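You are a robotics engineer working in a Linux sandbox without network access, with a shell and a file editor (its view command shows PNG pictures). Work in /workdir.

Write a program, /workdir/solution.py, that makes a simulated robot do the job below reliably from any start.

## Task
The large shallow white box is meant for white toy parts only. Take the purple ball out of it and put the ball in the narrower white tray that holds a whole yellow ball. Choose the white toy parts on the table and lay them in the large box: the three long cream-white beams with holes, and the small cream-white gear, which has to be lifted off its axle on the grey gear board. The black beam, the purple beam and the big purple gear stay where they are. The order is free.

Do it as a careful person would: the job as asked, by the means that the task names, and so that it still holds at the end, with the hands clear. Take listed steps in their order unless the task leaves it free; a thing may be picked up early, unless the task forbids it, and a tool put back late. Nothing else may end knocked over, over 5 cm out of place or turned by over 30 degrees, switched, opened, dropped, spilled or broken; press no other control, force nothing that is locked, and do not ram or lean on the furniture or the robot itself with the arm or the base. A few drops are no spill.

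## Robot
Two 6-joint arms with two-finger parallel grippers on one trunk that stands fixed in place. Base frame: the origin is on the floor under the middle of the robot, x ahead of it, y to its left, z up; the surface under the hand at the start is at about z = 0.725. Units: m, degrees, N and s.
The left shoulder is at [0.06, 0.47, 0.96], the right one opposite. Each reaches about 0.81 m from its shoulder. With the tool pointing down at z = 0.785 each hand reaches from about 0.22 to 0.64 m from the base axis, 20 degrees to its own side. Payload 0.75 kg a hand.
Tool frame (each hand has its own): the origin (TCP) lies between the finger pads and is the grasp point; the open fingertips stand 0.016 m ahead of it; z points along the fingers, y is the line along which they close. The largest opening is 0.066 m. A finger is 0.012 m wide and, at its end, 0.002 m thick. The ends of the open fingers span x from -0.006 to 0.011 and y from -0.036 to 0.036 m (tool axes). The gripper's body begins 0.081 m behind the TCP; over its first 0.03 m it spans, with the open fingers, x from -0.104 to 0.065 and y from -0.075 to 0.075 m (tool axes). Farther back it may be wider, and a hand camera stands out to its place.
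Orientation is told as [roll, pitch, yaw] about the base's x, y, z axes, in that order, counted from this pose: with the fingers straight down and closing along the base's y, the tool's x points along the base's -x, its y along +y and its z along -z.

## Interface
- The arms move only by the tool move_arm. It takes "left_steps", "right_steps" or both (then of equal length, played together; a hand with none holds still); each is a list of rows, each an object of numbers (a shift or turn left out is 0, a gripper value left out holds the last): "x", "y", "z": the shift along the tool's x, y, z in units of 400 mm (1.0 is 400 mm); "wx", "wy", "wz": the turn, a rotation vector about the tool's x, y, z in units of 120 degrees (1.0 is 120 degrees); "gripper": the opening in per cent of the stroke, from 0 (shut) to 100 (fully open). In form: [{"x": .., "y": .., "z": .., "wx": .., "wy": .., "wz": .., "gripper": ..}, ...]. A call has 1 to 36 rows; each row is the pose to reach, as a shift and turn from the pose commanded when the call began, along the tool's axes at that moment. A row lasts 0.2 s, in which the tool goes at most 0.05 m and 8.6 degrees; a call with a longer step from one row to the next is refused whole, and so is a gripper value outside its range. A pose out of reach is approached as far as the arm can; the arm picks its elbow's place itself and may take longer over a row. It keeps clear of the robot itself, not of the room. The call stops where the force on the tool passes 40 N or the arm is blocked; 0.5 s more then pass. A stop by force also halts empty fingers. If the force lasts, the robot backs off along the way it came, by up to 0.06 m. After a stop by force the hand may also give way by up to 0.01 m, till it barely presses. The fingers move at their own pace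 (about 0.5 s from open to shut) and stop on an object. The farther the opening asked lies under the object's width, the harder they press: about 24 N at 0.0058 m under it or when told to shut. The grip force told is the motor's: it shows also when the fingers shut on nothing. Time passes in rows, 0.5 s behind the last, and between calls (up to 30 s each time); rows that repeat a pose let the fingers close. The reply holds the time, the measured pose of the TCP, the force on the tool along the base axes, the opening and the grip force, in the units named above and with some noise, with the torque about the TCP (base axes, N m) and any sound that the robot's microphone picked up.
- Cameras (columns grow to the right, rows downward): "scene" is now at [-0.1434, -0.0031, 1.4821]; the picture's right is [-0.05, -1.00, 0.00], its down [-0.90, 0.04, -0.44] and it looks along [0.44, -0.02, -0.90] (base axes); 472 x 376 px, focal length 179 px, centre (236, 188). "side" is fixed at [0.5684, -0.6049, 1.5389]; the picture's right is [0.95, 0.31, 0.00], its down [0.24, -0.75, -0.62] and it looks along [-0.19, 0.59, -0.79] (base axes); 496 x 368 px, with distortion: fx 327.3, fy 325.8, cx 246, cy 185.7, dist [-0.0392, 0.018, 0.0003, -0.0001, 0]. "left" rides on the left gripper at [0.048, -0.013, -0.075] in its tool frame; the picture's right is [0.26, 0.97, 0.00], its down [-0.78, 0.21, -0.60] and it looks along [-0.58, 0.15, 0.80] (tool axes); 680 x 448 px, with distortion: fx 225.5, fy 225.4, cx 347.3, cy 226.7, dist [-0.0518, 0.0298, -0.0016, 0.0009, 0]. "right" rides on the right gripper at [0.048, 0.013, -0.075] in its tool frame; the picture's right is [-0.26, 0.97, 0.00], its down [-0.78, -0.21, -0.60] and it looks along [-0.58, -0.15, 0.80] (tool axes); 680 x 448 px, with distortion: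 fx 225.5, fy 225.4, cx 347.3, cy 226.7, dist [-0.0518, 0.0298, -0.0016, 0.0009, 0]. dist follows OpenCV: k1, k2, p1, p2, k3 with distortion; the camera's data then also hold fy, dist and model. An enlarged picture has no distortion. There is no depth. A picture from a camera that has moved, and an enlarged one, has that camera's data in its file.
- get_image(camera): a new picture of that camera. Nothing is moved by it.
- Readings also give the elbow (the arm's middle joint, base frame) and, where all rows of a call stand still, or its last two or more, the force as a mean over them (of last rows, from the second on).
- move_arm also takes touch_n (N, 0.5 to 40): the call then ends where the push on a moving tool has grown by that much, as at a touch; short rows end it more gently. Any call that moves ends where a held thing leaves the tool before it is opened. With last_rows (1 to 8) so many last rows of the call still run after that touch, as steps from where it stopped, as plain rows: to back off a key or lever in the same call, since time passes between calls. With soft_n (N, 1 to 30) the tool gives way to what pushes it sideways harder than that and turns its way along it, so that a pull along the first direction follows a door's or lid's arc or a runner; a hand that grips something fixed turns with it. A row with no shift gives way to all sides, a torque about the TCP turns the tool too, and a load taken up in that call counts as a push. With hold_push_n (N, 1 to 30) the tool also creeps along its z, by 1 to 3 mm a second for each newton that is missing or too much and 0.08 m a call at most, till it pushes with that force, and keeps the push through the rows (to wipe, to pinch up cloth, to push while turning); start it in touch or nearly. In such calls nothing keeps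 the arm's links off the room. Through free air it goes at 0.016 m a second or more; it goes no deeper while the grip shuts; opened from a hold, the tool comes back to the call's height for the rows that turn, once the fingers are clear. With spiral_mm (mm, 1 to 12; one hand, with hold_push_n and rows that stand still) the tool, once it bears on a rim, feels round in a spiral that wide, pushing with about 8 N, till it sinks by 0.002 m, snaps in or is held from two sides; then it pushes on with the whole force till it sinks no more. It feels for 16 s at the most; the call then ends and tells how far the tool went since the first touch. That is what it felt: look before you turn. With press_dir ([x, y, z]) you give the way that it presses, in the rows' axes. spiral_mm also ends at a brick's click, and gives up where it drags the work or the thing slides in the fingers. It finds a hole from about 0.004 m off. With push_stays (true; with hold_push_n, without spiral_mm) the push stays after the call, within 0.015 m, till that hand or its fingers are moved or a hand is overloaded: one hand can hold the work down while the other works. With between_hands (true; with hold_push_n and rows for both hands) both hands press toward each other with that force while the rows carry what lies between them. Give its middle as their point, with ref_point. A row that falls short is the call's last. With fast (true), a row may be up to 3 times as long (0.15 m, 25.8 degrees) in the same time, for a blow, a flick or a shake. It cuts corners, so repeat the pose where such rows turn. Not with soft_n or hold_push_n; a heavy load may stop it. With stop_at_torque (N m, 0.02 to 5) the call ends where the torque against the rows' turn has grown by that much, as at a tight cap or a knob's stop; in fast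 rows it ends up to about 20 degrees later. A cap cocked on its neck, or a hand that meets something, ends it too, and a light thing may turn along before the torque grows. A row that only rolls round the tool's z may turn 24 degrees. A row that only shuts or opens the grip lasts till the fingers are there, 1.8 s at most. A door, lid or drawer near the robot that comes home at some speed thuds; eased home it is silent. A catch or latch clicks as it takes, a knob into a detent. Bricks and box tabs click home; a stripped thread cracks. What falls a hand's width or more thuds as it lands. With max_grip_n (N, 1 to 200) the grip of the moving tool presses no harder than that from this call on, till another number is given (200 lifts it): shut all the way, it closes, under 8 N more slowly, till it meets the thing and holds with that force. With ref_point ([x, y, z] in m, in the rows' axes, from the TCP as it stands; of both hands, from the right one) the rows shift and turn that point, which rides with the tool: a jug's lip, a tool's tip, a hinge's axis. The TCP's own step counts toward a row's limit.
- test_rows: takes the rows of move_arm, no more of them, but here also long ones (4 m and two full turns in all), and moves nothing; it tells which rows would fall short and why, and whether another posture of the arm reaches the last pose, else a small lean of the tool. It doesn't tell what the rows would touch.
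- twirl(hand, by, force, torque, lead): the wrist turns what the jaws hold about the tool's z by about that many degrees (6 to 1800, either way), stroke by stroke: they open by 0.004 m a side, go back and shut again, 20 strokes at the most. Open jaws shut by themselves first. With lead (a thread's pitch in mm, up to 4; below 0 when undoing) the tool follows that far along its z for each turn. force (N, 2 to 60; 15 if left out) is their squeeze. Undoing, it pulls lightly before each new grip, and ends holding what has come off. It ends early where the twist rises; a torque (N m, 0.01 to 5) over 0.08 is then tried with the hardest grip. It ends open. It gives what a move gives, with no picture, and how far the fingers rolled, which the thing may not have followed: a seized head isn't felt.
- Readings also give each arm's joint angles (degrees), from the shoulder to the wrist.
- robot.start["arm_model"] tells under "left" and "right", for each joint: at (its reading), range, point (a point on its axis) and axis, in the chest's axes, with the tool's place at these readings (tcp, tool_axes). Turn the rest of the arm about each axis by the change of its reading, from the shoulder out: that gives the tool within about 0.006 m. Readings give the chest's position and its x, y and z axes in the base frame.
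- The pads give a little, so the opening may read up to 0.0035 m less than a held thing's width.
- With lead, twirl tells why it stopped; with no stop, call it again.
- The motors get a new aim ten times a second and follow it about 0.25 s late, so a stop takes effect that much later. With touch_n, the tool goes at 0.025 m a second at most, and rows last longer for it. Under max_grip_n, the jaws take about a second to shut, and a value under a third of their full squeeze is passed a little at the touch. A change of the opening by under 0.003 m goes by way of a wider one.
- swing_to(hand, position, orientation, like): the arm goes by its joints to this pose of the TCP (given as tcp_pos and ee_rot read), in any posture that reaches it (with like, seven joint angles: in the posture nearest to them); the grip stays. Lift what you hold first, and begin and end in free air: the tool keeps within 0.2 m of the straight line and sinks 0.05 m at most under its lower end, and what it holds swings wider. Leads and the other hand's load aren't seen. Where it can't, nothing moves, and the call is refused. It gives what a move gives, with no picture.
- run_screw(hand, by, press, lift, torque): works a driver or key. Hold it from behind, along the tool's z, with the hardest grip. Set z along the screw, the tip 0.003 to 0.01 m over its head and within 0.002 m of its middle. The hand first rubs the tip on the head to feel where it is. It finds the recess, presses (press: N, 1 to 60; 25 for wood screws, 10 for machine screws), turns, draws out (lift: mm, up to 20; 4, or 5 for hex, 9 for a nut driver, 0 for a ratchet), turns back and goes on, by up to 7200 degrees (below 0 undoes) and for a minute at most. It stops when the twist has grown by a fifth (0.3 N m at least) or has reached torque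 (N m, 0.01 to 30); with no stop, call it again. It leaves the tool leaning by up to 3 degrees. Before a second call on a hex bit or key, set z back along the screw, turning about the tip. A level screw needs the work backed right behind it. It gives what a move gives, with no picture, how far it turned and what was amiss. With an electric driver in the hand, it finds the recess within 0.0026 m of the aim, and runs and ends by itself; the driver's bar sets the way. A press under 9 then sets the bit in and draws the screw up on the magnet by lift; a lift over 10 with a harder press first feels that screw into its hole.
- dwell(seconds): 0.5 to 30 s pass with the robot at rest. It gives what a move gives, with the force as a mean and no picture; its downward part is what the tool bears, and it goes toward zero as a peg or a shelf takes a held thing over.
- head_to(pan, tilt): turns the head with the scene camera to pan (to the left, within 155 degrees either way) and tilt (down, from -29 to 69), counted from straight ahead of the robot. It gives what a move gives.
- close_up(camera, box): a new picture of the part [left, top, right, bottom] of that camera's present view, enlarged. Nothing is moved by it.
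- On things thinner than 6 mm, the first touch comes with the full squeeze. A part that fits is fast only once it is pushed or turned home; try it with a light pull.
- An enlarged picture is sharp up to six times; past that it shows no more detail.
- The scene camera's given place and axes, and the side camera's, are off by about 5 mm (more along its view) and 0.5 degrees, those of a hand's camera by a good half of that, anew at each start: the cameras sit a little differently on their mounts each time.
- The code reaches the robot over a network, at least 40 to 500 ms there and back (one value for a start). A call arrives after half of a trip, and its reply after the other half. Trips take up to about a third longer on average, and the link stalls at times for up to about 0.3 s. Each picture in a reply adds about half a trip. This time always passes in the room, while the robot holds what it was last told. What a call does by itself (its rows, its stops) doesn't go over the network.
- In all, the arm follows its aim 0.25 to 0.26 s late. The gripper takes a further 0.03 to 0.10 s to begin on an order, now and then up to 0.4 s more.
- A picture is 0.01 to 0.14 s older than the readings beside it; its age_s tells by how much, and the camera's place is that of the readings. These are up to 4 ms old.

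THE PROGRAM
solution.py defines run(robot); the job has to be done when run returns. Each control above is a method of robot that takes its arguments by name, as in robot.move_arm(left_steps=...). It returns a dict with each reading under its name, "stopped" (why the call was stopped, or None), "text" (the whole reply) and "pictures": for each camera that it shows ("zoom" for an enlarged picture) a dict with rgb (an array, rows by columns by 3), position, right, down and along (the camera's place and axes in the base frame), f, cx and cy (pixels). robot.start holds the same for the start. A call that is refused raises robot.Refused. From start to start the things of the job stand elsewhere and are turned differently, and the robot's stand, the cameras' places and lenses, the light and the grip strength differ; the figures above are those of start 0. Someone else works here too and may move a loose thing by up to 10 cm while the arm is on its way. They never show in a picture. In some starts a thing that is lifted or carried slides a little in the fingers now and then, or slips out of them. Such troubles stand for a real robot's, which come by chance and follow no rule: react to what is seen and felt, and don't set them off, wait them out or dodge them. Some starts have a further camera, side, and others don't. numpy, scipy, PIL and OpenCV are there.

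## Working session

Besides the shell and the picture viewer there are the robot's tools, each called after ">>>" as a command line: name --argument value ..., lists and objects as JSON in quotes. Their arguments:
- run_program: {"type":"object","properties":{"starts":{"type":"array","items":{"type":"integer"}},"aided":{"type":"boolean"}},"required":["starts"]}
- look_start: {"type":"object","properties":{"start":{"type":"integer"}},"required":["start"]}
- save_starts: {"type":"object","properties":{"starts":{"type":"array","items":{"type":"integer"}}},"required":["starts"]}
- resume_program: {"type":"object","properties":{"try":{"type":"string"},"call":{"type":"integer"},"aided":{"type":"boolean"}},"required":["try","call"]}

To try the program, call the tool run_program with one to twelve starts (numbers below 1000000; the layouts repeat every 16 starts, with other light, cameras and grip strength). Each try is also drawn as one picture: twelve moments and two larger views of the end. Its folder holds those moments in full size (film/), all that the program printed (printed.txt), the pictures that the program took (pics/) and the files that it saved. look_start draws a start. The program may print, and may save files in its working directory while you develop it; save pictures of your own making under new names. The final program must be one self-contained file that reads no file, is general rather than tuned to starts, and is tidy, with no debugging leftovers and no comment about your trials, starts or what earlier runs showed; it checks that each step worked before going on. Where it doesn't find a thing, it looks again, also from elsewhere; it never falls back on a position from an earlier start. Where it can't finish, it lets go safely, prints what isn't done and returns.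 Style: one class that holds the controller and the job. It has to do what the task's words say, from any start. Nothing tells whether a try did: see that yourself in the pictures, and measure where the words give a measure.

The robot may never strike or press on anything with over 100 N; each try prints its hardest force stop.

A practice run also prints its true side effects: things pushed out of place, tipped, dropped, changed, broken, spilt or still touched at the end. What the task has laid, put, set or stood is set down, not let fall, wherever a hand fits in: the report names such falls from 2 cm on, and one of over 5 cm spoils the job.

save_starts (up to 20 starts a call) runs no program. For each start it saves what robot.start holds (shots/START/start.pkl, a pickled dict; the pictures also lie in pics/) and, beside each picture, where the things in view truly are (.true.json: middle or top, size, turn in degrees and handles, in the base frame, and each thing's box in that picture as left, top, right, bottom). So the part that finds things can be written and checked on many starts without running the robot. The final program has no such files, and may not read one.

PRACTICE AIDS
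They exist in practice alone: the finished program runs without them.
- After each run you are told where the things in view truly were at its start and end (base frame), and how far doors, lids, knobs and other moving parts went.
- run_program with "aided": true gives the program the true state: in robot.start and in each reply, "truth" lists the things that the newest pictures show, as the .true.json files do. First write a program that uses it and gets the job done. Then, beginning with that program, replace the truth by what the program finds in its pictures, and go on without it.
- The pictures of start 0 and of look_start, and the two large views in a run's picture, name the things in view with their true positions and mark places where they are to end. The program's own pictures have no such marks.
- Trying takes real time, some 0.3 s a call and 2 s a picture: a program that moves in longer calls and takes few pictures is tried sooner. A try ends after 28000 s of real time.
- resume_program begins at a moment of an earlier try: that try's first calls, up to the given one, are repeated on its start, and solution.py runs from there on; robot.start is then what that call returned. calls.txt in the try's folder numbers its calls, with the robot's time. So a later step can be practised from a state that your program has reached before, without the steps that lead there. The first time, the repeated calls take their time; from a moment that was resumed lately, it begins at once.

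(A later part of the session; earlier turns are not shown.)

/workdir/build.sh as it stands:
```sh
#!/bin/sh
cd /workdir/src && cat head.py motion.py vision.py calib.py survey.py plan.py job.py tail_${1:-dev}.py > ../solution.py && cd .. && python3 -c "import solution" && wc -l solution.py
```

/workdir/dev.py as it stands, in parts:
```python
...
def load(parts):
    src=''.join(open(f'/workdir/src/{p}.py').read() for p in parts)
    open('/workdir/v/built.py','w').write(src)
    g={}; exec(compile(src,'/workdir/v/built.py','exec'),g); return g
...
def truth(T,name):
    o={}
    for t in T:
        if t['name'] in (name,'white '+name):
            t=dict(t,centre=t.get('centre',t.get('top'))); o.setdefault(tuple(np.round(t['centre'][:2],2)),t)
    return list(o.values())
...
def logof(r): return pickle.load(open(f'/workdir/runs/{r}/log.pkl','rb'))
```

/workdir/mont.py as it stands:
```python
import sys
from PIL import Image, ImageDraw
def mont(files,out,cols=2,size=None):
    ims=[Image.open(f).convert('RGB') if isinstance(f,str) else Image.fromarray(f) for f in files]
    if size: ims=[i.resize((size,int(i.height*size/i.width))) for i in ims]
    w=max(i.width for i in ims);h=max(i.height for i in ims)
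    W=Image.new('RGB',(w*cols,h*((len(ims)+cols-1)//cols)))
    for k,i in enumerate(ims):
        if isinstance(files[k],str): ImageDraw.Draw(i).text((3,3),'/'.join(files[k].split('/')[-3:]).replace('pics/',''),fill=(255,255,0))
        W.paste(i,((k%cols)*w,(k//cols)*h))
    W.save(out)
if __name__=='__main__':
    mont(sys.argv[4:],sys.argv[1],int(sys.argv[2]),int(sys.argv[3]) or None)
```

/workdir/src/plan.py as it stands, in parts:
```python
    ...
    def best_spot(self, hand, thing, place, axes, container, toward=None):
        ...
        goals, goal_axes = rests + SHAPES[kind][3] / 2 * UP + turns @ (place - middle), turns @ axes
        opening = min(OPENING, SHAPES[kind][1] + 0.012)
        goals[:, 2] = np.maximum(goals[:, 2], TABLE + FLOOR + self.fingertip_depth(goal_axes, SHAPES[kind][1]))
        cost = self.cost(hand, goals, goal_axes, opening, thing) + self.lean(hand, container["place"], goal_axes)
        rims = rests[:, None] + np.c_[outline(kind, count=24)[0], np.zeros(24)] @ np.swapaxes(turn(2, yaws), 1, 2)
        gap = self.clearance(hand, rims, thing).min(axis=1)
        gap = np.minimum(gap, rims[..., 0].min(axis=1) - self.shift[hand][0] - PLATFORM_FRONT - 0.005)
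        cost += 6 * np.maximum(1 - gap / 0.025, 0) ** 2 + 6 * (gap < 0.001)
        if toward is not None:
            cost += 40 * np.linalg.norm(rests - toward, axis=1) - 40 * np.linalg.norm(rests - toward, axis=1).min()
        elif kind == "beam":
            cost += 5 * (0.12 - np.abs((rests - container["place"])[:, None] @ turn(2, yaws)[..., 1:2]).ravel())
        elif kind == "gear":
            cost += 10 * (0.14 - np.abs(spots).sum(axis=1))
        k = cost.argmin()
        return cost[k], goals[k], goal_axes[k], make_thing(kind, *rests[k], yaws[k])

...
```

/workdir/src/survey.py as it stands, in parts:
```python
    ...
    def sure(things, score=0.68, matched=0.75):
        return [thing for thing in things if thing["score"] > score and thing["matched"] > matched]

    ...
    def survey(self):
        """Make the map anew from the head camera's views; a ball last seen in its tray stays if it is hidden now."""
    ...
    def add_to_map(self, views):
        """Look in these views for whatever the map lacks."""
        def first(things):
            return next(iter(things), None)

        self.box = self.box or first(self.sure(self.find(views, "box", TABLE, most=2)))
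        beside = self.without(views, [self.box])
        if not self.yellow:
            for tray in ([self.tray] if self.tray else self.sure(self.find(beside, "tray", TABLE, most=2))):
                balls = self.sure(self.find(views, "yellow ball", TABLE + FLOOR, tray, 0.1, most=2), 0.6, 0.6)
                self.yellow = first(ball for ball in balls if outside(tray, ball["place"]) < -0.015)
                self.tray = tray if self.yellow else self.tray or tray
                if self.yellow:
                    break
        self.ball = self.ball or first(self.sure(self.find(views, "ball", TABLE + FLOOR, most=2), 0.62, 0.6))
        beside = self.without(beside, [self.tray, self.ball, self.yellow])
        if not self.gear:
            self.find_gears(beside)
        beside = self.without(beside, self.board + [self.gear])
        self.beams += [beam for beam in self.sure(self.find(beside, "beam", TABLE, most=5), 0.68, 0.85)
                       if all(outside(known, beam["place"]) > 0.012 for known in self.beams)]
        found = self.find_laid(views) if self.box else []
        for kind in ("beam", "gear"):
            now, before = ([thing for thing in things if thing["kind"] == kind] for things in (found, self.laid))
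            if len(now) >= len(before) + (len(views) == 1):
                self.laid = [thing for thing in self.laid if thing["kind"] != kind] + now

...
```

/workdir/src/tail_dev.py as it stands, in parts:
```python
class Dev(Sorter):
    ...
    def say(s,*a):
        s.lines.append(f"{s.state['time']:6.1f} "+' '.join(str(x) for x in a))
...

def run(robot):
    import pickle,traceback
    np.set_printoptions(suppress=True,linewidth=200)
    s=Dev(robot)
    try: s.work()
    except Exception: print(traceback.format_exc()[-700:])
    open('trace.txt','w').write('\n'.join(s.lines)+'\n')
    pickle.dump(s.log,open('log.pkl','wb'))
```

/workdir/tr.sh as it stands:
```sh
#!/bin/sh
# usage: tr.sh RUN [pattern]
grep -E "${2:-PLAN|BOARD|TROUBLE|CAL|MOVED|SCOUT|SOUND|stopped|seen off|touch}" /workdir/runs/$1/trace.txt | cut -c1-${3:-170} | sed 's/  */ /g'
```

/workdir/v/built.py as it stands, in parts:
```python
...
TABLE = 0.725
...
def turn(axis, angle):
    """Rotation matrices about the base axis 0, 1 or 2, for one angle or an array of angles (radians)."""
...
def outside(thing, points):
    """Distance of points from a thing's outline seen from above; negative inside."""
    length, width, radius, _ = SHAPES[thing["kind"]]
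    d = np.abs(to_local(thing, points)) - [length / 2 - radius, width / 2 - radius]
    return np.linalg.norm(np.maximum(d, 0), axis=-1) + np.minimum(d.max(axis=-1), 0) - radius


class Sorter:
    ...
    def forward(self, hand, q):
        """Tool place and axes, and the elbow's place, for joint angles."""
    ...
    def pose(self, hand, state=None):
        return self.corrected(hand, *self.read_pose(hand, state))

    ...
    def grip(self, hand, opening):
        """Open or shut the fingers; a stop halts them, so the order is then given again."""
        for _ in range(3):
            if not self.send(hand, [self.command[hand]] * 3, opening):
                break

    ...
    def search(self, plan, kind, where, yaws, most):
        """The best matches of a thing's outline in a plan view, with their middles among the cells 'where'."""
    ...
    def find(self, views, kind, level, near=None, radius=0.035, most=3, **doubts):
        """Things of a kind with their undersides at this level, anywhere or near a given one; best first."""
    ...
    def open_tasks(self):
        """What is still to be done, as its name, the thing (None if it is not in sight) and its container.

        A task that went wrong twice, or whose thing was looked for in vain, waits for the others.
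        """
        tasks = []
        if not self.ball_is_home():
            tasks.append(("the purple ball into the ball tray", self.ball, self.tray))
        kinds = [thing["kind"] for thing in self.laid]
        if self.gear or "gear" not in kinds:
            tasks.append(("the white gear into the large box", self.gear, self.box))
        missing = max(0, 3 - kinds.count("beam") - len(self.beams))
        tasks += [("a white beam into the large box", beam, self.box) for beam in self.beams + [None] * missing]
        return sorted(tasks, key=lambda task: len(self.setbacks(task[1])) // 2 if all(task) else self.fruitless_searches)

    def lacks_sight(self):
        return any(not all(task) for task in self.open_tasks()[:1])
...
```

```bash
cd /workdir && ./tr.sh 018_start2005 "PLAN|LAID|SURVEY|TROUBLE" 420; ./tr.sh 009_start1 "SURVEY" 420 | head -3
```

```text
 10.1 SURVEY pic 3 box(0.412,-0.075,90|1.00,1.00) tray(0.605,0.183,13|0.99,1.00) ball(0.413,-0.075,0|0.99,1.00) yellow ball(0.543,0.186,-0|1.00,0.96) gear(0.586,-0.111,-0|0.98,0.92) beam(0.610,-0.323,81|0.98,0.96) beam(0.556,-0.263,95|0.99,0.90) beam(0.228,-0.278,54|0.68,0.95) beam(0.548,-0.185,95|0.69,0.86) big gear(0.586,-0.059,-0|0.96,0.84)
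 10.1 PLAN ball tray 2.09 left [-0. 0.001 0.028] pitch 32 roll 0 head -67
 25.0 PLAN ball tray 2.22 left [-0.001 0.001 0.028] pitch 28 roll 0 head -57
 72.1 SURVEY pic 16 box(0.412,-0.075,90|1.00,1.00) tray(0.605,0.183,13|0.99,1.00) ball(0.620,0.184,-0|0.97,0.90) yellow ball(0.544,0.186,-0|1.00,1.00) gear(0.586,-0.111,-0|0.98,0.93) beam(0.610,-0.323,81|0.98,0.97) beam(0.556,-0.263,95|0.99,0.90) big gear(0.585,-0.059,0|0.96,0.83)
 72.1 PLAN gear box 3.9 right [-0.001 -0.001 0.006] pitch 24 roll -11 head 94
 86.0 PLAN gear box 4.84 right [-0.001 -0.001 0.006] pitch 28 roll -11 head 94
 95.0 TROUBLE the gear is not where the map has it pic 24
 103.9 SURVEY pic 25 box(0.412,-0.075,90|1.00,1.00) tray(0.605,0.183,13|0.99,1.00) ball(0.620,0.184,0|0.97,0.89) yellow ball(0.544,0.186,-0|1.00,0.99) gear(0.586,-0.111,-0|0.98,0.93) beam(0.610,-0.323,81|0.98,0.96) beam(0.556,-0.263,95|0.99,0.95) big gear(0.586,-0.059,-0|0.96,0.84)
 103.9 PLAN gear box 6.74 right [-0.001 -0.001 0.006] pitch 28 roll -11 head 94
 149.6 LAID gear [ 0.448 -0.019 0.728] 0 pic 34
 156.4 SURVEY pic 35 box(0.410,-0.071,91|1.00,1.00) tray(0.605,0.183,13|0.99,1.00) ball(0.620,0.184,-0|0.97,0.89) yellow ball(0.544,0.186,-0|1.00,0.99) beam(0.610,-0.323,81|0.98,0.96) beam(0.555,-0.263,95|0.99,0.89) beam(0.228,-0.278,54|0.68,0.98) big gear(0.587,-0.060,-0|0.96,0.90) gear(0.446,-0.018,0|0.00,0.00)
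 156.4 PLAN beam box 0.86 right [-0.003 -0.018 0.017] pitch 15 roll 0 head 81
 214.5 LAID beam [ 0.352 -0.071 0.728] 91 pic 43
 219.6 SURVEY pic 44 box(0.410,-0.071,91|1.00,1.00) tray(0.605,0.183,13|0.99,1.00) ball(0.620,0.184,-0|0.97,0.89) yellow ball(0.544,0.186,-0|1.00,1.00) beam(0.555,-0.263,95|0.99,0.89) big gear(0.587,-0.060,0|0.96,0.89) beam(0.354,-0.075,94|0.00,0.00) gear(0.446,-0.018,0|0.00,0.00)
 219.6 PLAN beam box 0.74 right [0. 0. 0.016] pitch 0 roll 0 head 95
 270.8 LAID beam [ 0.395 -0.062 0.728] 91 pic 52
 276.4 SURVEY pic 53 box(0.410,-0.071,91|1.00,1.00) tray(0.605,0.183,13|0.99,1.00) ball(0.620,0.184,0|0.97,0.89) yellow ball(0.544,0.186,-0|1.00,0.98) beam(0.228,-0.278,54|0.68,0.98) big gear(0.586,-0.060,-0|0.96,0.90) beam(0.354,-0.074,94|0.00,0.00) beam(0.405,-0.065,93|0.00,0.00) gear(0.446,-0.018,0|0.00,0.00)
 276.4 PLAN beam box 5.75 right [0.02 0.028 0.017] pitch -20 roll 0 head 54
 328.9 LAID beam [ 0.381 -0.063 0.728] 271 pic 61
 336.5 SURVEY pic 62 box(0.410,-0.070,91|1.00,1.00) tray(0.605,0.183,13|0.99,1.00) ball(0.620,0.184,-0|0.97,0.89) yellow ball(0.544,0.186,-0|1.00,0.98) big gear(0.587,-0.060,-0|0.96,0.92) beam(0.354,-0.074,94|0.00,0.00) beam(0.405,-0.064,93|0.00,0.00) beam(0.378,-0.050,93|0.00,0.00) gear(0.447,-0.017,0|0.00,0.00)
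 9.6 SURVEY pic 3 box(0.414,-0.122,90|1.00,1.00) tray(0.627,0.078,92|0.98,1.00) ball(0.416,-0.123,-0|0.98,1.00) yellow ball(0.643,0.142,0|0.99,1.00) gear(0.659,-0.159,0|0.98,0.99) beam(0.287,-0.270,92|0.99,1.00) beam(0.662,-0.312,124|0.99,1.00) big gear(0.658,-0.107,0|0.95,0.92)
 58.1 SURVEY pic 17 box(0.414,-0.122,90|1.00,1.00) tray(0.627,0.077,92|0.98,1.00) ball(0.379,-0.062,-0|0.99,1.00) yellow ball(0.643,0.142,0|0.99,0.95) gear(0.659,-0.159,0|0.98,0.97) beam(0.287,-0.270,92|0.99,1.00) beam(0.662,-0.312,124|0.99,1.00) big gear(0.658,-0.107,0|0.95,0.88)
 111.3 SURVEY pic 31 box(0.414,-0.122,90|1.00,1.00) tray(0.629,0.077,92|0.97,1.00) ball(0.606,0.071,-0|0.97,0.98) yellow ball(0.644,0.142,-0|0.99,0.97) gear(0.659,-0.159,-0|0.98,0.98) beam(0.287,-0.270,92|0.99,1.00) beam(0.662,-0.312,124|0.99,1.00) big gear(0.658,-0.107,-0|0.95,0.88)
```

View /workdir/v/pack_g.png

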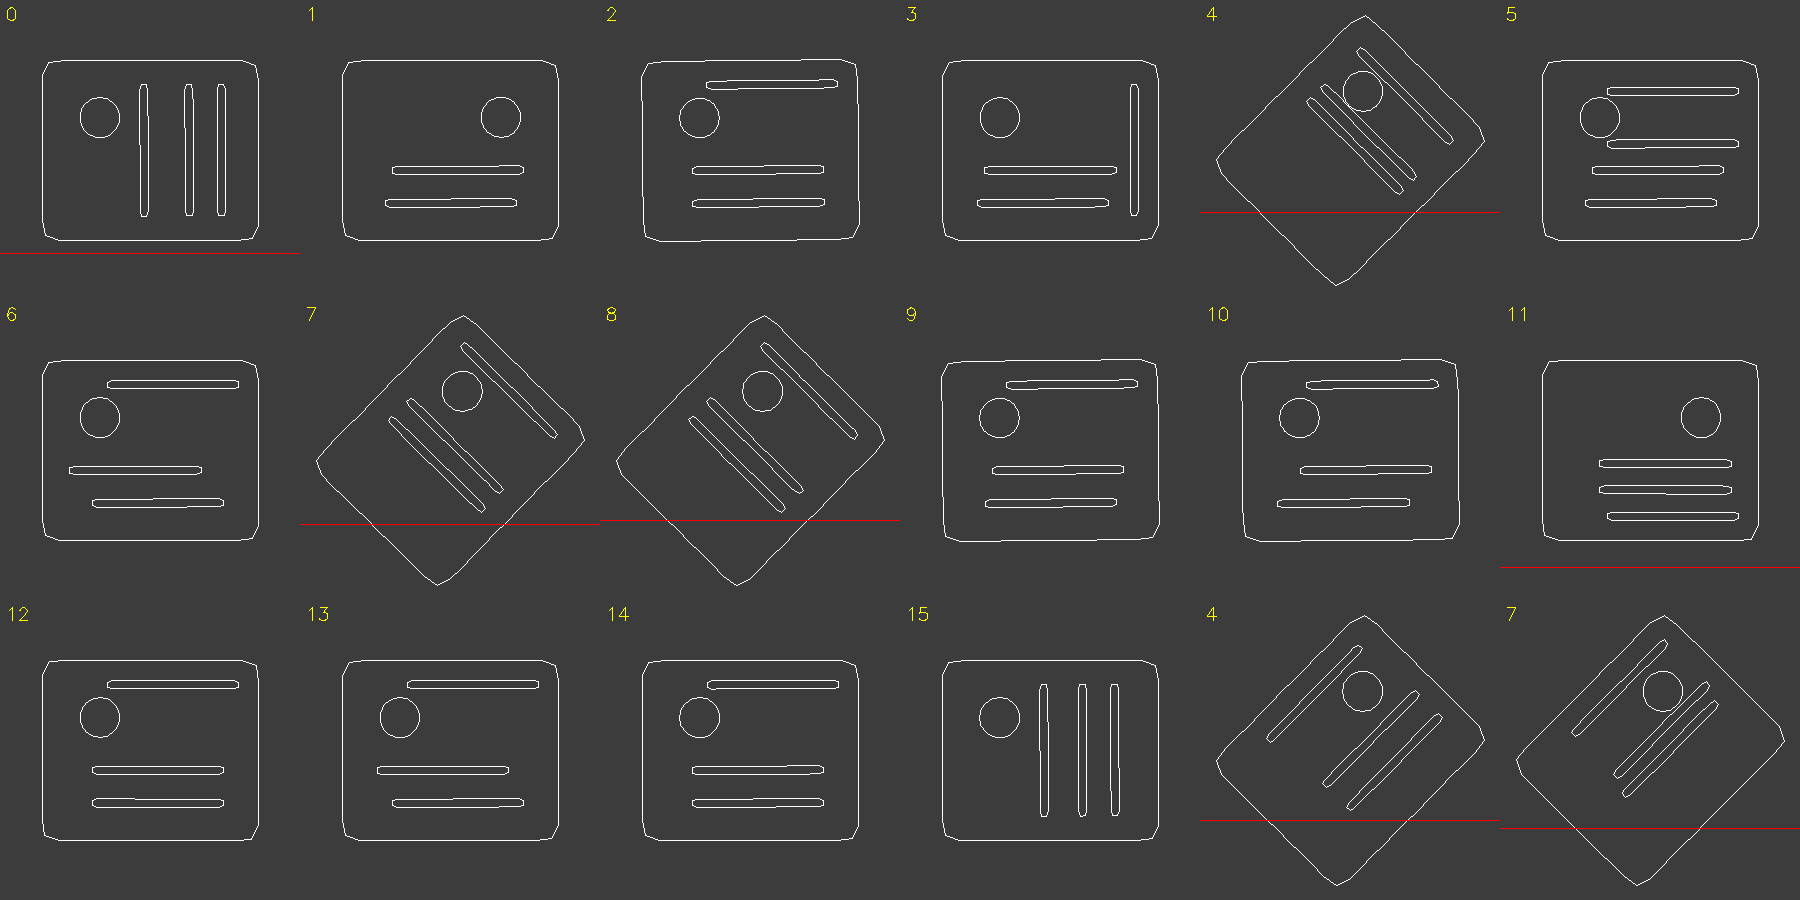

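```bash
cd /workdir && cp -r src src_018 && python3 - <<'EOF'
import re
def sub(f,a,b):
    s=open(f).read(); assert s.count(a)==1,(f,a,s.count(a)); open(f,'w').write(s.replace(a,b))
sub('src/survey.py','''        self.beams += [beam for beam in self.sure(self.find(beside, "beam", TABLE, most=5), 0.68, 0.85)
                       if all(outside(known, beam["place"]) > 0.012 for known in self.beams)]
''','''        for beam in self.sure(self.find(beside, "beam", TABLE, most=5), 0.68, 0.85):
            if all(outside(known, beam["place"]) > 0.012 for known in self.beams):
                self.beams.append(beam)
''')
sub('src/plan.py','''        if toward is not None:
            cost += 40 * np.linalg.norm(rests - toward, axis=1) - 40 * np.linalg.norm(rests - toward, axis=1).min()
        elif kind == "beam":
            cost += 5 * (0.12 - np.abs((rests - container["place"])[:, None] @ turn(2, yaws)[..., 1:2]).ravel())
        elif kind == "gear":
            cost += 10 * (0.14 - np.abs(spots).sum(axis=1))
''','''        row = [part for part in self.laid if part["kind"] == kind == "beam"]
        if toward is not None or row:
            distance = np.linalg.norm(rests - (row[0]["place"] if row else toward), axis=1)
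            cost += 40 * (distance - distance.min())
        elif kind == "beam":
            cost += 20 * (0.1 - np.abs((rests - container["place"])[:, None] @ turn(2, yaws)[..., 1:2]).ravel())
''')
EOF
OMP_NUM_THREADS=1 python3 t17.py b
```

```text
0 br 4.2/0.9 gap99 | br 1.8/1.7 gap27 | br 3.2/3.1 gap27 | gr 5.7/1.3 gap25
1 br 1.3/0.9 gap99 | br 4.0/2.1 gap27 | gr 9.0/1.3 gap42
2 br 0.7/0.6 gap99 | br 1.8/1.7 gap27 | br 3.2/3.0 gap27 | gr 7.9/1.2 gap37
3 br 1.5/0.9 gap99 | br 1.6/1.6 gap27 | br 4.0/3.3 gap27 | gr 2.4/0.6 gap44
4 bl 0.8/0.7 gap99 | bl 3.0/2.3 gap27 | bl 4.0/3.9 gap20 | gl 0.5/0.4 gap25
5 br 1.1/0.7 gap99 | br 1.8/1.6 gap27 | br 5.1/4.1 gap27 | gr 4.2/1.2 gap37
6 br 1.0/0.7 gap99 | br 2.6/2.0 gap27 | br 3.2/3.0 gap27 | gr 8.6/1.3 gap37
7 bl 1.0/0.8 gap99 | bl 3.6/2.8 gap27 | bl 3.9/3.8 gap27 | gl 0.4/0.2 gap37
8 br 1.1/0.8 gap99 | bl 2.0/1.8 gap27 | bl 5.9/3.9 gap27 | gl 0.5/0.3 gap37
9 br 0.6/0.6 gap99 | br 1.7/1.6 gap27 | br 3.4/3.1 gap27 | gr 8.6/1.2 gap37
10 br 0.6/0.6 gap99 | br 1.7/1.6 gap27 | br 3.2/3.1 gap27 | gr 5.0/1.2 gap37
11 br 1.3/1.1 gap99 | br 3.9/3.4 gap20 | br 10.3/6.5 gap20 | gl 3.1/1.2 gap33
12 br 0.8/0.6 gap99 | br 1.8/1.6 gap27 | br 3.1/3.0 gap27 | gr 8.1/1.2 gap37
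13 br 1.0/0.7 gap99 | br 1.6/1.6 gap27 | br 3.1/3.1 gap27 | gr 5.4/1.3 gap37
14 br 1.1/0.7 gap99 | br 2.6/1.8 gap27 | br 3.1/3.0 gap27 | gr 8.4/1.2 gap37
15 br 1.4/1.0 gap99 | br 1.7/1.6 gap27 | br 4.0/3.6 gap27 | gr 3.9/1.2 gap37
4 bl 0.8/0.7 gap99 | bl 2.1/1.9 gap27 | bl 4.9/4.4 gap27 | gl 0.7/0.4 gap37
7 bl 2.4/1.3 gap99 | bl 2.0/1.8 gap27 | bl 4.0/3.4 gap27 | gl 0.4/0.2 gap37
```

View /workdir/v/pack_b.png

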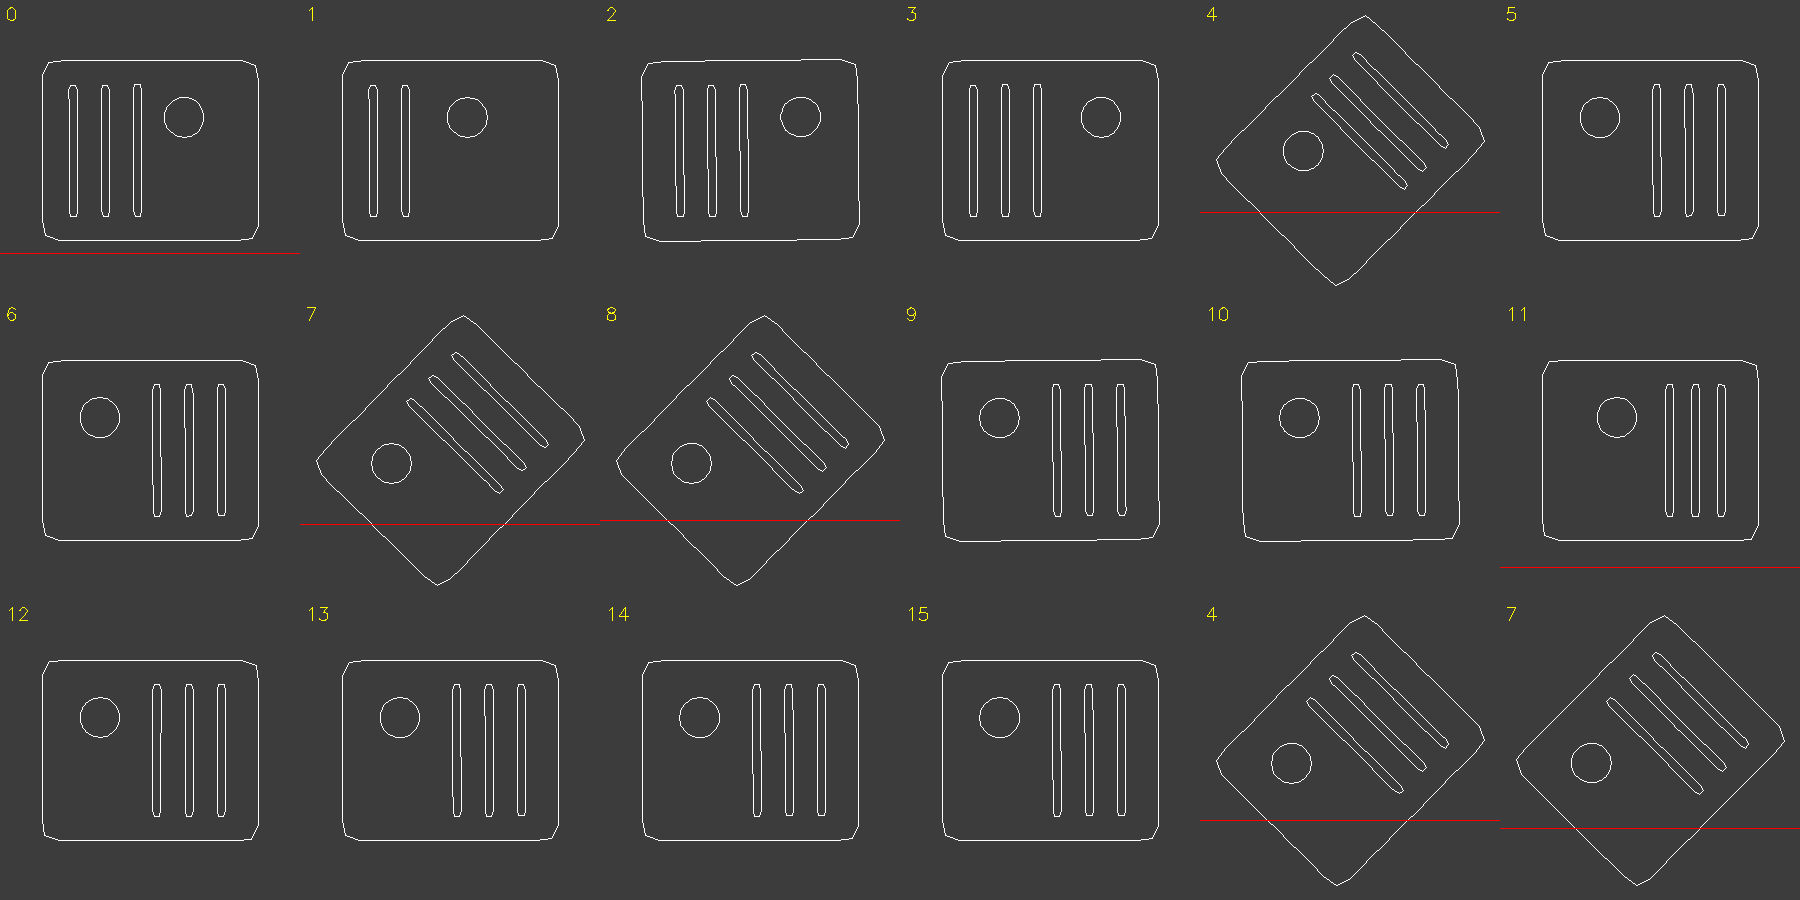

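```bash
cd /workdir && cat > sub.py <<'EOF'
def sub(f,a,b):
    f='/workdir/src/'+f+'.py'
    s=open(f).read(); assert s.count(a)==1,(f,a,s.count(a)); open(f,'w').write(s.replace(a,b))
EOF
python3 - <<'EOF'
from sub import sub
sub('plan','''            cost += 20 * (0.1 - np.abs((rests - container["place"])[:, None] @ turn(2, yaws)[..., 1:2]).ravel())
''','''            cost += 2 * np.sin(np.array(yaws) - container["yaw"]) ** 2 - 30 * outside(container, rests)
''')
sub('plan','''cost += 6 * np.maximum(1 - gap / 0.025, 0) ** 2 + 6 * (gap < 0.001)
        row''','''cost += 6 * np.maximum(1 - gap / (0.02 if kind == "beam" else 0.025), 0) ** 2 + 6 * (gap < 0.001)
        row''')
EOF
OMP_NUM_THREADS=1 python3 t17.py b
```

```text
0 br 5.0/1.7 gap99 | br 1.6/1.5 gap28 | br 3.0/2.9 gap28 | gr 7.8/3.4 gap20
1 br 1.9/1.5 gap99 | br 3.8/1.9 gap20 | gr 9.0/1.2 gap47
2 br 1.4/1.3 gap99 | br 1.7/1.6 gap28 | br 3.1/3.0 gap28 | gr 9.1/2.4 gap14
3 br 2.1/1.5 gap99 | br 1.5/1.5 gap28 | br 3.9/3.3 gap28 | gr 3.3/1.5 gap21
4 bl 1.4/1.3 gap99 | bl 5.6/4.2 gap20 | bl 5.4/4.9 gap20 | gl 1.5/1.3 gap29
5 br 1.8/1.4 gap99 | br 1.7/1.5 gap28 | br 5.0/4.0 gap20 | gr 5.2/2.2 gap21
6 br 1.7/1.3 gap99 | br 2.4/1.8 gap28 | br 3.1/3.0 gap28 | gr 10.3/2.5 gap14
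7 bl 2.6/2.0 gap99 | bl 3.5/1.7 gap28 | bl 4.8/4.0 gap20 | gl 1.3/1.3 gap21
8 bl 3.5/2.0 gap99 | bl 3.1/2.8 gap20 | bl 5.4/3.3 gap28 | gl 1.3/1.2 gap21
9 br 1.3/1.3 gap99 | br 1.5/1.5 gap28 | br 3.3/3.0 gap28 | gr 9.7/2.4 gap14
10 br 1.3/1.3 gap99 | br 1.5/1.5 gap28 | br 3.1/3.0 gap28 | gr 6.2/2.4 gap14
11 br 2.7/2.3 gap99 | br 2.2/1.9 gap28 | br 7.6/3.9 gap28 | gl 7.9/6.0 gap4
12 br 1.5/1.3 gap99 | br 1.7/1.5 gap28 | br 3.0/3.0 gap28 | gr 9.3/2.5 gap14
13 br 1.6/1.4 gap99 | br 1.5/1.5 gap28 | br 3.0/3.0 gap28 | gr 6.8/2.6 gap20
14 br 1.8/1.4 gap99 | br 2.4/1.7 gap28 | br 3.0/3.0 gap28 | gr 9.5/2.3 gap14
15 br 2.0/1.6 gap99 | br 1.6/1.5 gap28 | br 4.4/3.5 gap28 | gr 5.3/2.4 gap14
4 bl 1.4/1.3 gap99 | bl 2.2/2.0 gap20 | bl 11.6/10.7 gap20 | gl 1.6/1.4 gap29
7 bl 3.4/1.6 gap99 | bl 3.2/2.5 gap28 | bl 4.9/4.2 gap20 | gl 1.3/1.3 gap21
```

View /workdir/v/pack_b.png

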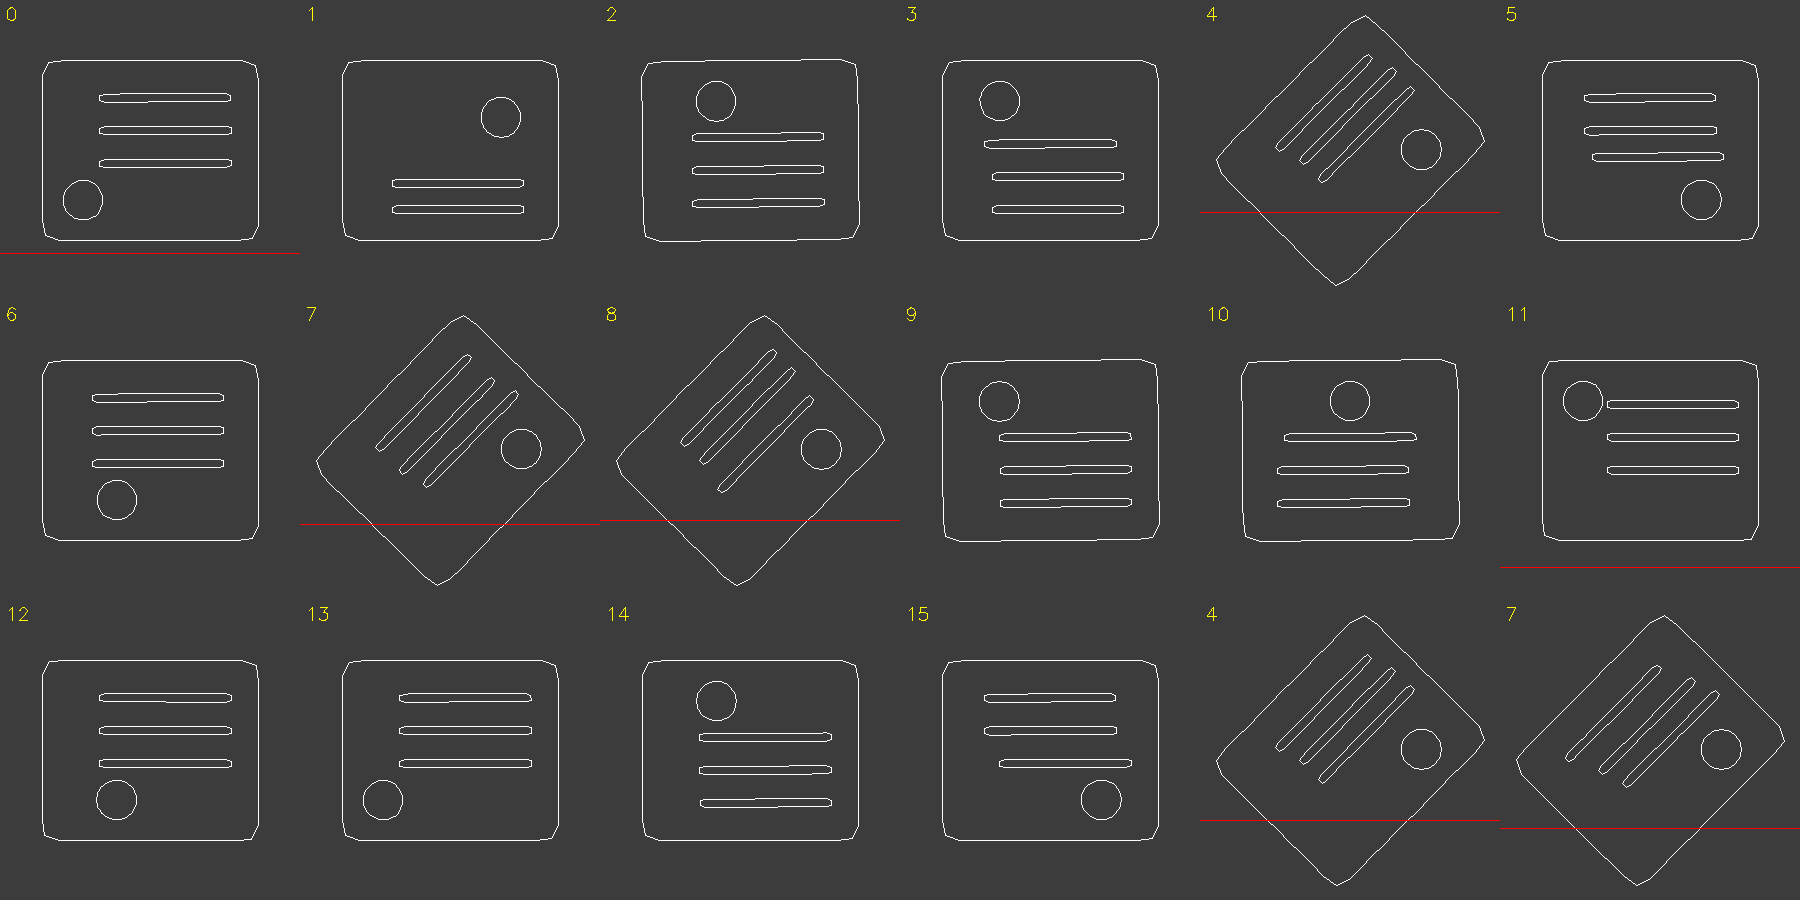

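```bash
cd /workdir && cat > t18.py <<'EOF'
import sys,re
from dev import *
G=load(['head','motion','vision','calib','survey','plan','job'])
rows=[]
for d in sorted(sum((glob.glob(f'runs/{p}_*') for p in sys.argv[1:]),[])):
    L=logof(d[5:])
    for l in open(d+'/trace.txt'):
        m=re.search(r'LAID (\w+) \[ *(-?[\d.]+) +(-?[\d.]+) +(-?[\d.]+) *\] (-?\d+) pic (\d+)',l)
        if not m: continue
        e=L[int(m[6])]; p=np.array([float(m[2]),float(m[3])]); yaw=np.radians(float(m[5]))
        T=truth(e['truth'],'long kit beam' if m[1]=='beam' else 'small gear'); B=truth(e['truth'],'empty parts tray')
        if not T or not B: print(d,'no truth',[t['name'] for t in e['truth']]); continue
        off=np.array(B[0]['centre'][:2])-e['box']['place'][:2]
        t=min(T,key=lambda t:np.linalg.norm(t['centre'][:2]-off-p))
        err=(t['centre'][:2]-off-p)@G['turn'](2,yaw)[:2,:2]
        rows.append((m[1],*(err*1e3),(t.get('turn',0)-np.degrees(yaw)+90)%180-90 if m[1]=='beam' else 0,t['centre'][2]))
for k in('beam','gear'):
    a=np.array([r[1:] for r in rows if r[0]==k]); print(k,len(a),'rms',np.sqrt((a**2).mean(0)),'max',np.abs(a).max(0)); print(np.round(a[:,0])); print(np.round(a[:,1])); print(np.round(a[:,2]))
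print(T[0])
EOF
python3 t18.py 017
```

```text
beam 36 rms [ 4.3  4.6 70.5  0.7] max [12.8  9.3 90.   0.7]
[ -2.   4.   1.  -0.  -2.   4.   5.  -0.  -1. -11.  -0. -13.  -1.  -1.   4.   5.  -0.   2.   0.  -1.   2.  -1.  -5.  -2.   0.  -5.   8.  -3.   8.  -1.   0.  -6.   3.   5.   3.   2.]
[-4. -2. -2.  4. -3.  6.  6. -4. -5. -3.  5. -6. -3. -3.  6. -2. -5.  3. -3. -0. -6. -6. -5. -2.  2.  1.  1. -1.  1. -4.  6.  4.  3. -6. -9. -9.]
[-90. -90. -90.  89.  89.  -1.  89. -90. -90.  45.  45.  45.  45.  45.  45. -90. -90.   0.  89.  89.  89.  89.  89.   0.  -1.  -1.  -1. -90. -90. -90. -90. -90.   0. -45. -45. -45.]
gear 12 rms [3.8 4.4 0.  0.7] max [8.5 9.9 0.  0.7]
[ 5.  6.  3. -1.  1.  4. -1.  9.  3. -0.  0. -1.]
[ -4.  -3.  -3.   2.  -1.  -2.  -0. -10.  -5.   1.   7.  -3.]
[0. 0. 0. 0. 0. 0. 0. 0. 0. 0. 0. 0.]
{'name': 'long kit beam', 'centre': [0.282, 0.139, 0.733], 'size': [0.148, 0.009, 0.008], 'yaw': -139.0, 'tilt': 0, 'foot_top_z': [0.729, 0.737]}
```

```bash
cd /workdir && python3 - <<'EOF'
from sub import sub
sub('plan','''            cost += 2 * np.sin(np.array(yaws) - container["yaw"]) ** 2 - 30 * outside(container, rests)
''','''            cost -= 30 * outside(container, rests)
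''')
sub('plan','''gap / (0.02 if kind == "beam" else 0.025), 0)''','''gap / 0.022, 0)''')
EOF
OMP_NUM_THREADS=1 python3 t17.py b
```

```text
0 br 4.9/1.6 gap99 | br 1.7/1.5 gap27 | br 3.1/3.0 gap27 | gr 5.7/1.3 gap25
1 br 1.9/1.5 gap99 | br 3.8/2.0 gap20 | gr 9.0/1.2 gap47
2 br 1.4/1.3 gap99 | br 1.7/1.6 gap28 | br 3.1/3.0 gap28 | gr 8.7/2.0 gap14
3 br 2.1/1.5 gap99 | br 1.5/1.5 gap28 | br 3.9/3.3 gap28 | gr 3.0/1.2 gap21
4 bl 1.4/1.3 gap99 | bl 5.8/4.4 gap20 | bl 5.6/5.1 gap20 | gl 1.1/1.0 gap29
5 br 1.8/1.4 gap99 | br 1.7/1.5 gap28 | br 5.0/3.7 gap28 | gr 5.0/2.0 gap14
6 br 1.7/1.3 gap99 | br 2.4/1.8 gap28 | br 3.1/3.0 gap28 | gr 9.9/2.1 gap14
7 bl 1.7/1.5 gap99 | bl 3.5/2.7 gap27 | bl 3.8/3.7 gap27 | gl 0.4/0.3 gap18
8 br 1.8/1.5 gap99 | bl 1.9/1.7 gap27 | bl 5.8/3.8 gap27 | gl 0.5/0.3 gap18
9 br 1.3/1.3 gap99 | br 1.5/1.5 gap28 | br 3.3/3.0 gap28 | gr 9.4/2.0 gap14
10 br 1.3/1.3 gap99 | br 1.5/1.5 gap28 | br 3.1/3.0 gap28 | gr 5.8/2.0 gap14
11 br 2.0/1.8 gap99 | br 3.7/3.2 gap20 | br 10.1/6.3 gap20 | gl 3.1/1.2 gap33
12 br 1.5/1.3 gap99 | br 1.7/1.5 gap28 | br 3.0/3.0 gap28 | gr 8.9/2.1 gap14
13 br 1.6/1.4 gap99 | br 1.5/1.5 gap28 | br 3.0/3.0 gap28 | gr 6.5/2.2 gap20
14 br 1.8/1.4 gap99 | br 2.4/1.7 gap28 | br 3.0/3.0 gap28 | gr 9.1/2.0 gap14
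15 br 2.0/1.6 gap99 | br 1.6/1.5 gap28 | br 4.4/3.5 gap28 | gr 4.9/2.1 gap14
4 bl 1.4/1.3 gap99 | bl 2.4/2.2 gap20 | bl 11.7/10.8 gap20 | gl 1.2/1.0 gap29
7 bl 3.1/2.0 gap99 | bl 1.9/1.7 gap27 | bl 3.9/3.3 gap27 | gl 0.4/0.3 gap18
```

View /workdir/v/pack_b.png

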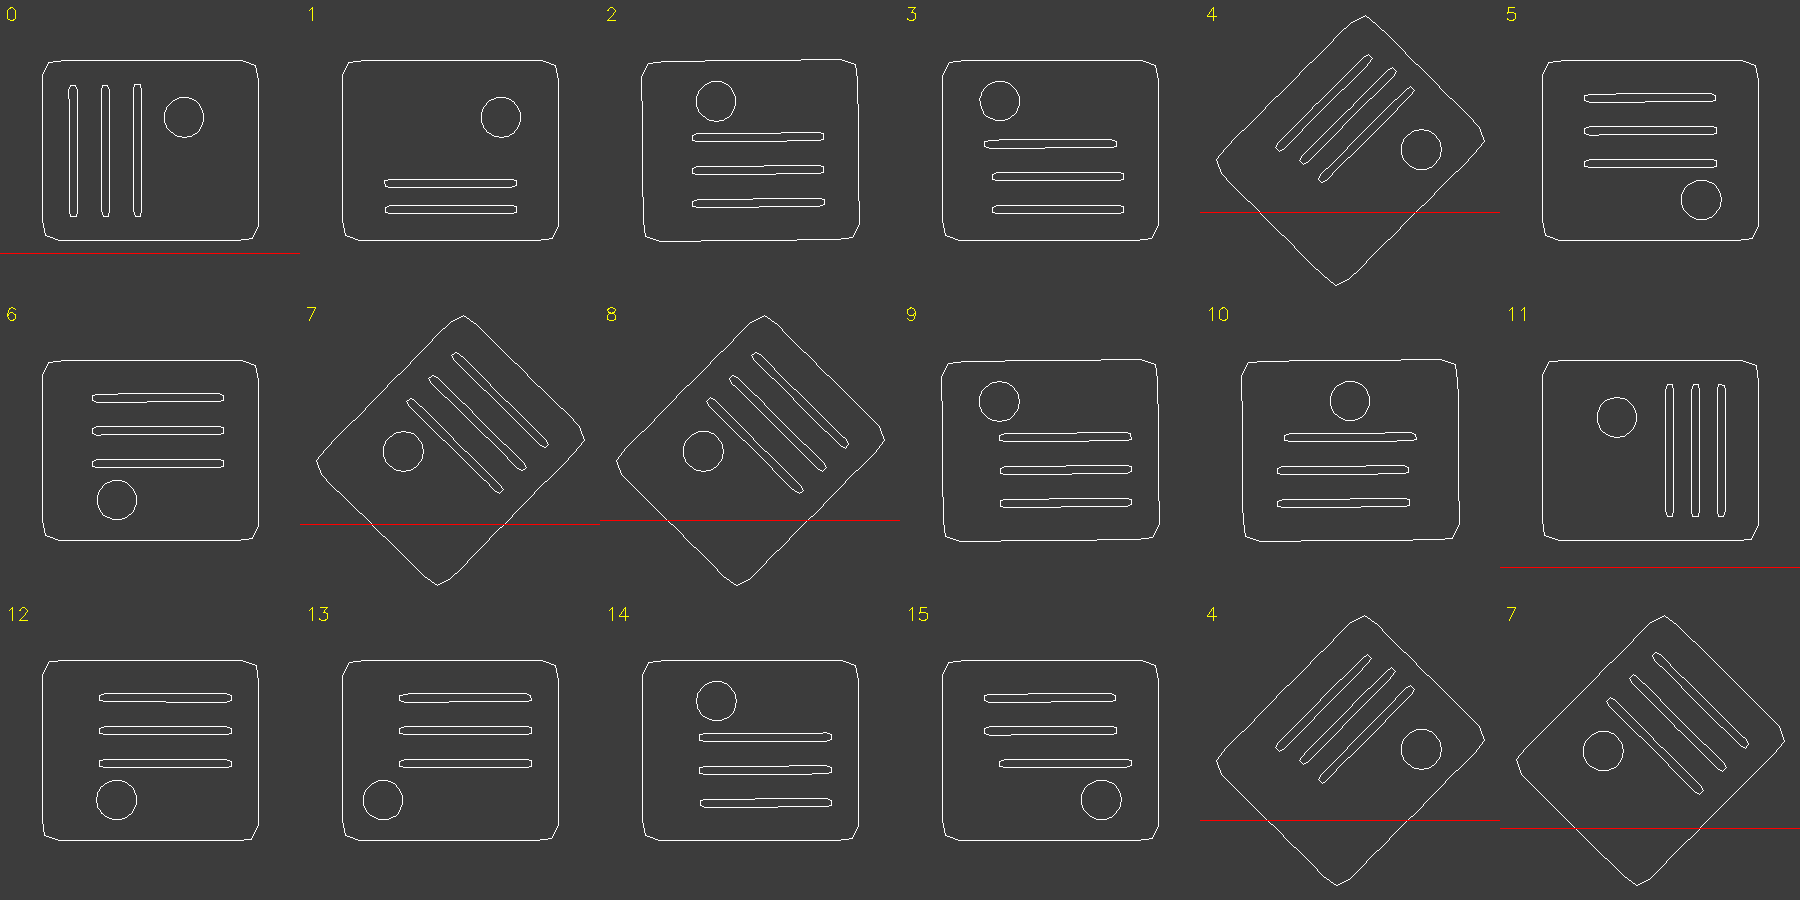

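```bash
cd /workdir && python3 - <<'EOF'
from sub import sub
sub('job','''        if self.gear or "gear" not in kinds:
            tasks.append(("the white gear into the large box", self.gear, self.box))
        missing = max(0, 3 - kinds.count("beam") - len(self.beams))
        tasks += [("a white beam into the large box", beam, self.box) for beam in self.beams + [None] * missing]
''','''        missing = max(0, 3 - kinds.count("beam") - len(self.beams))
        tasks += [("a white beam into the large box", beam, self.box) for beam in self.beams + [None] * missing]
        if self.gear or "gear" not in kinds:
            tasks.append(("the white gear into the large box", self.gear, self.box))
''')
dev=open('src/tail_dev.py').read()
cls,run=dev.split('\n\ndef run(robot):')
fault='''

class Fault(Dev):
    def __init__(s,robot):
        super().__init__(robot)
        s.rng=np.random.default_rng(int(robot.start['pictures']['scene']['rgb'].astype(np.int64).sum())+SEED)
        s.left=dict(DROPS); s.drop=None
    def put(s,hand,thing,place,axes,container,toward=None):
        k=thing['kind']
        if s.left.get(k,0)>0 and not getattr(s,'just',False):
            s.left[k]-=1; s.just=True
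            s.drop=(place[:2].copy(),s.rng.uniform(0,0.9)*np.linalg.norm(container['place'][:2]-place[:2]))
        else:
            s.just=False
            if s.rng.random()<SHIFTS:
                a=s.rng.uniform(0,6.28); d=s.rng.uniform(.02,.1)*np.array([np.cos(a),np.sin(a),0])
                if (container['place']+d)[0]>.25:
                    s.say('FAULT map',container['kind'],np.round(d*1e3))
                    for t in [container]+(s.laid if container is s.box else [s.yellow]): t['place']=t['place']+d
        try: return super().put(hand,thing,place,axes,container,toward)
        finally: s.drop=None
    def follow(s,hand,path):
        if s.drop:
            p=s.forward(hand,np.array(path))[0]+s.shift[hand]
            far=np.flatnonzero(np.linalg.norm(p[:,:2]-s.drop[0],axis=1)>=s.drop[1])
            if len(far):
                s.drop=None
                super().follow(hand,path[:far[0]+1])
                s.say('FAULT drop at',np.round(s.pose(hand)[0],3))
                s.grip(hand,min(.066,s.state[hand+'_width']+.02)); s.grip(hand,0.0)
                return 'the held thing left the tool'
        return super().follow(hand,path)
'''
open('src/tail_fault.py','w').write(cls+fault+'\nSEED=0; DROPS=dict(ball=1,beam=3,gear=1); SHIFTS=0.3\n\n\ndef run(robot):'+run.replace('s=Dev(robot)','s=Fault(robot)'))
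EOF
./build.sh fault
```

```text
1290 solution.py
```

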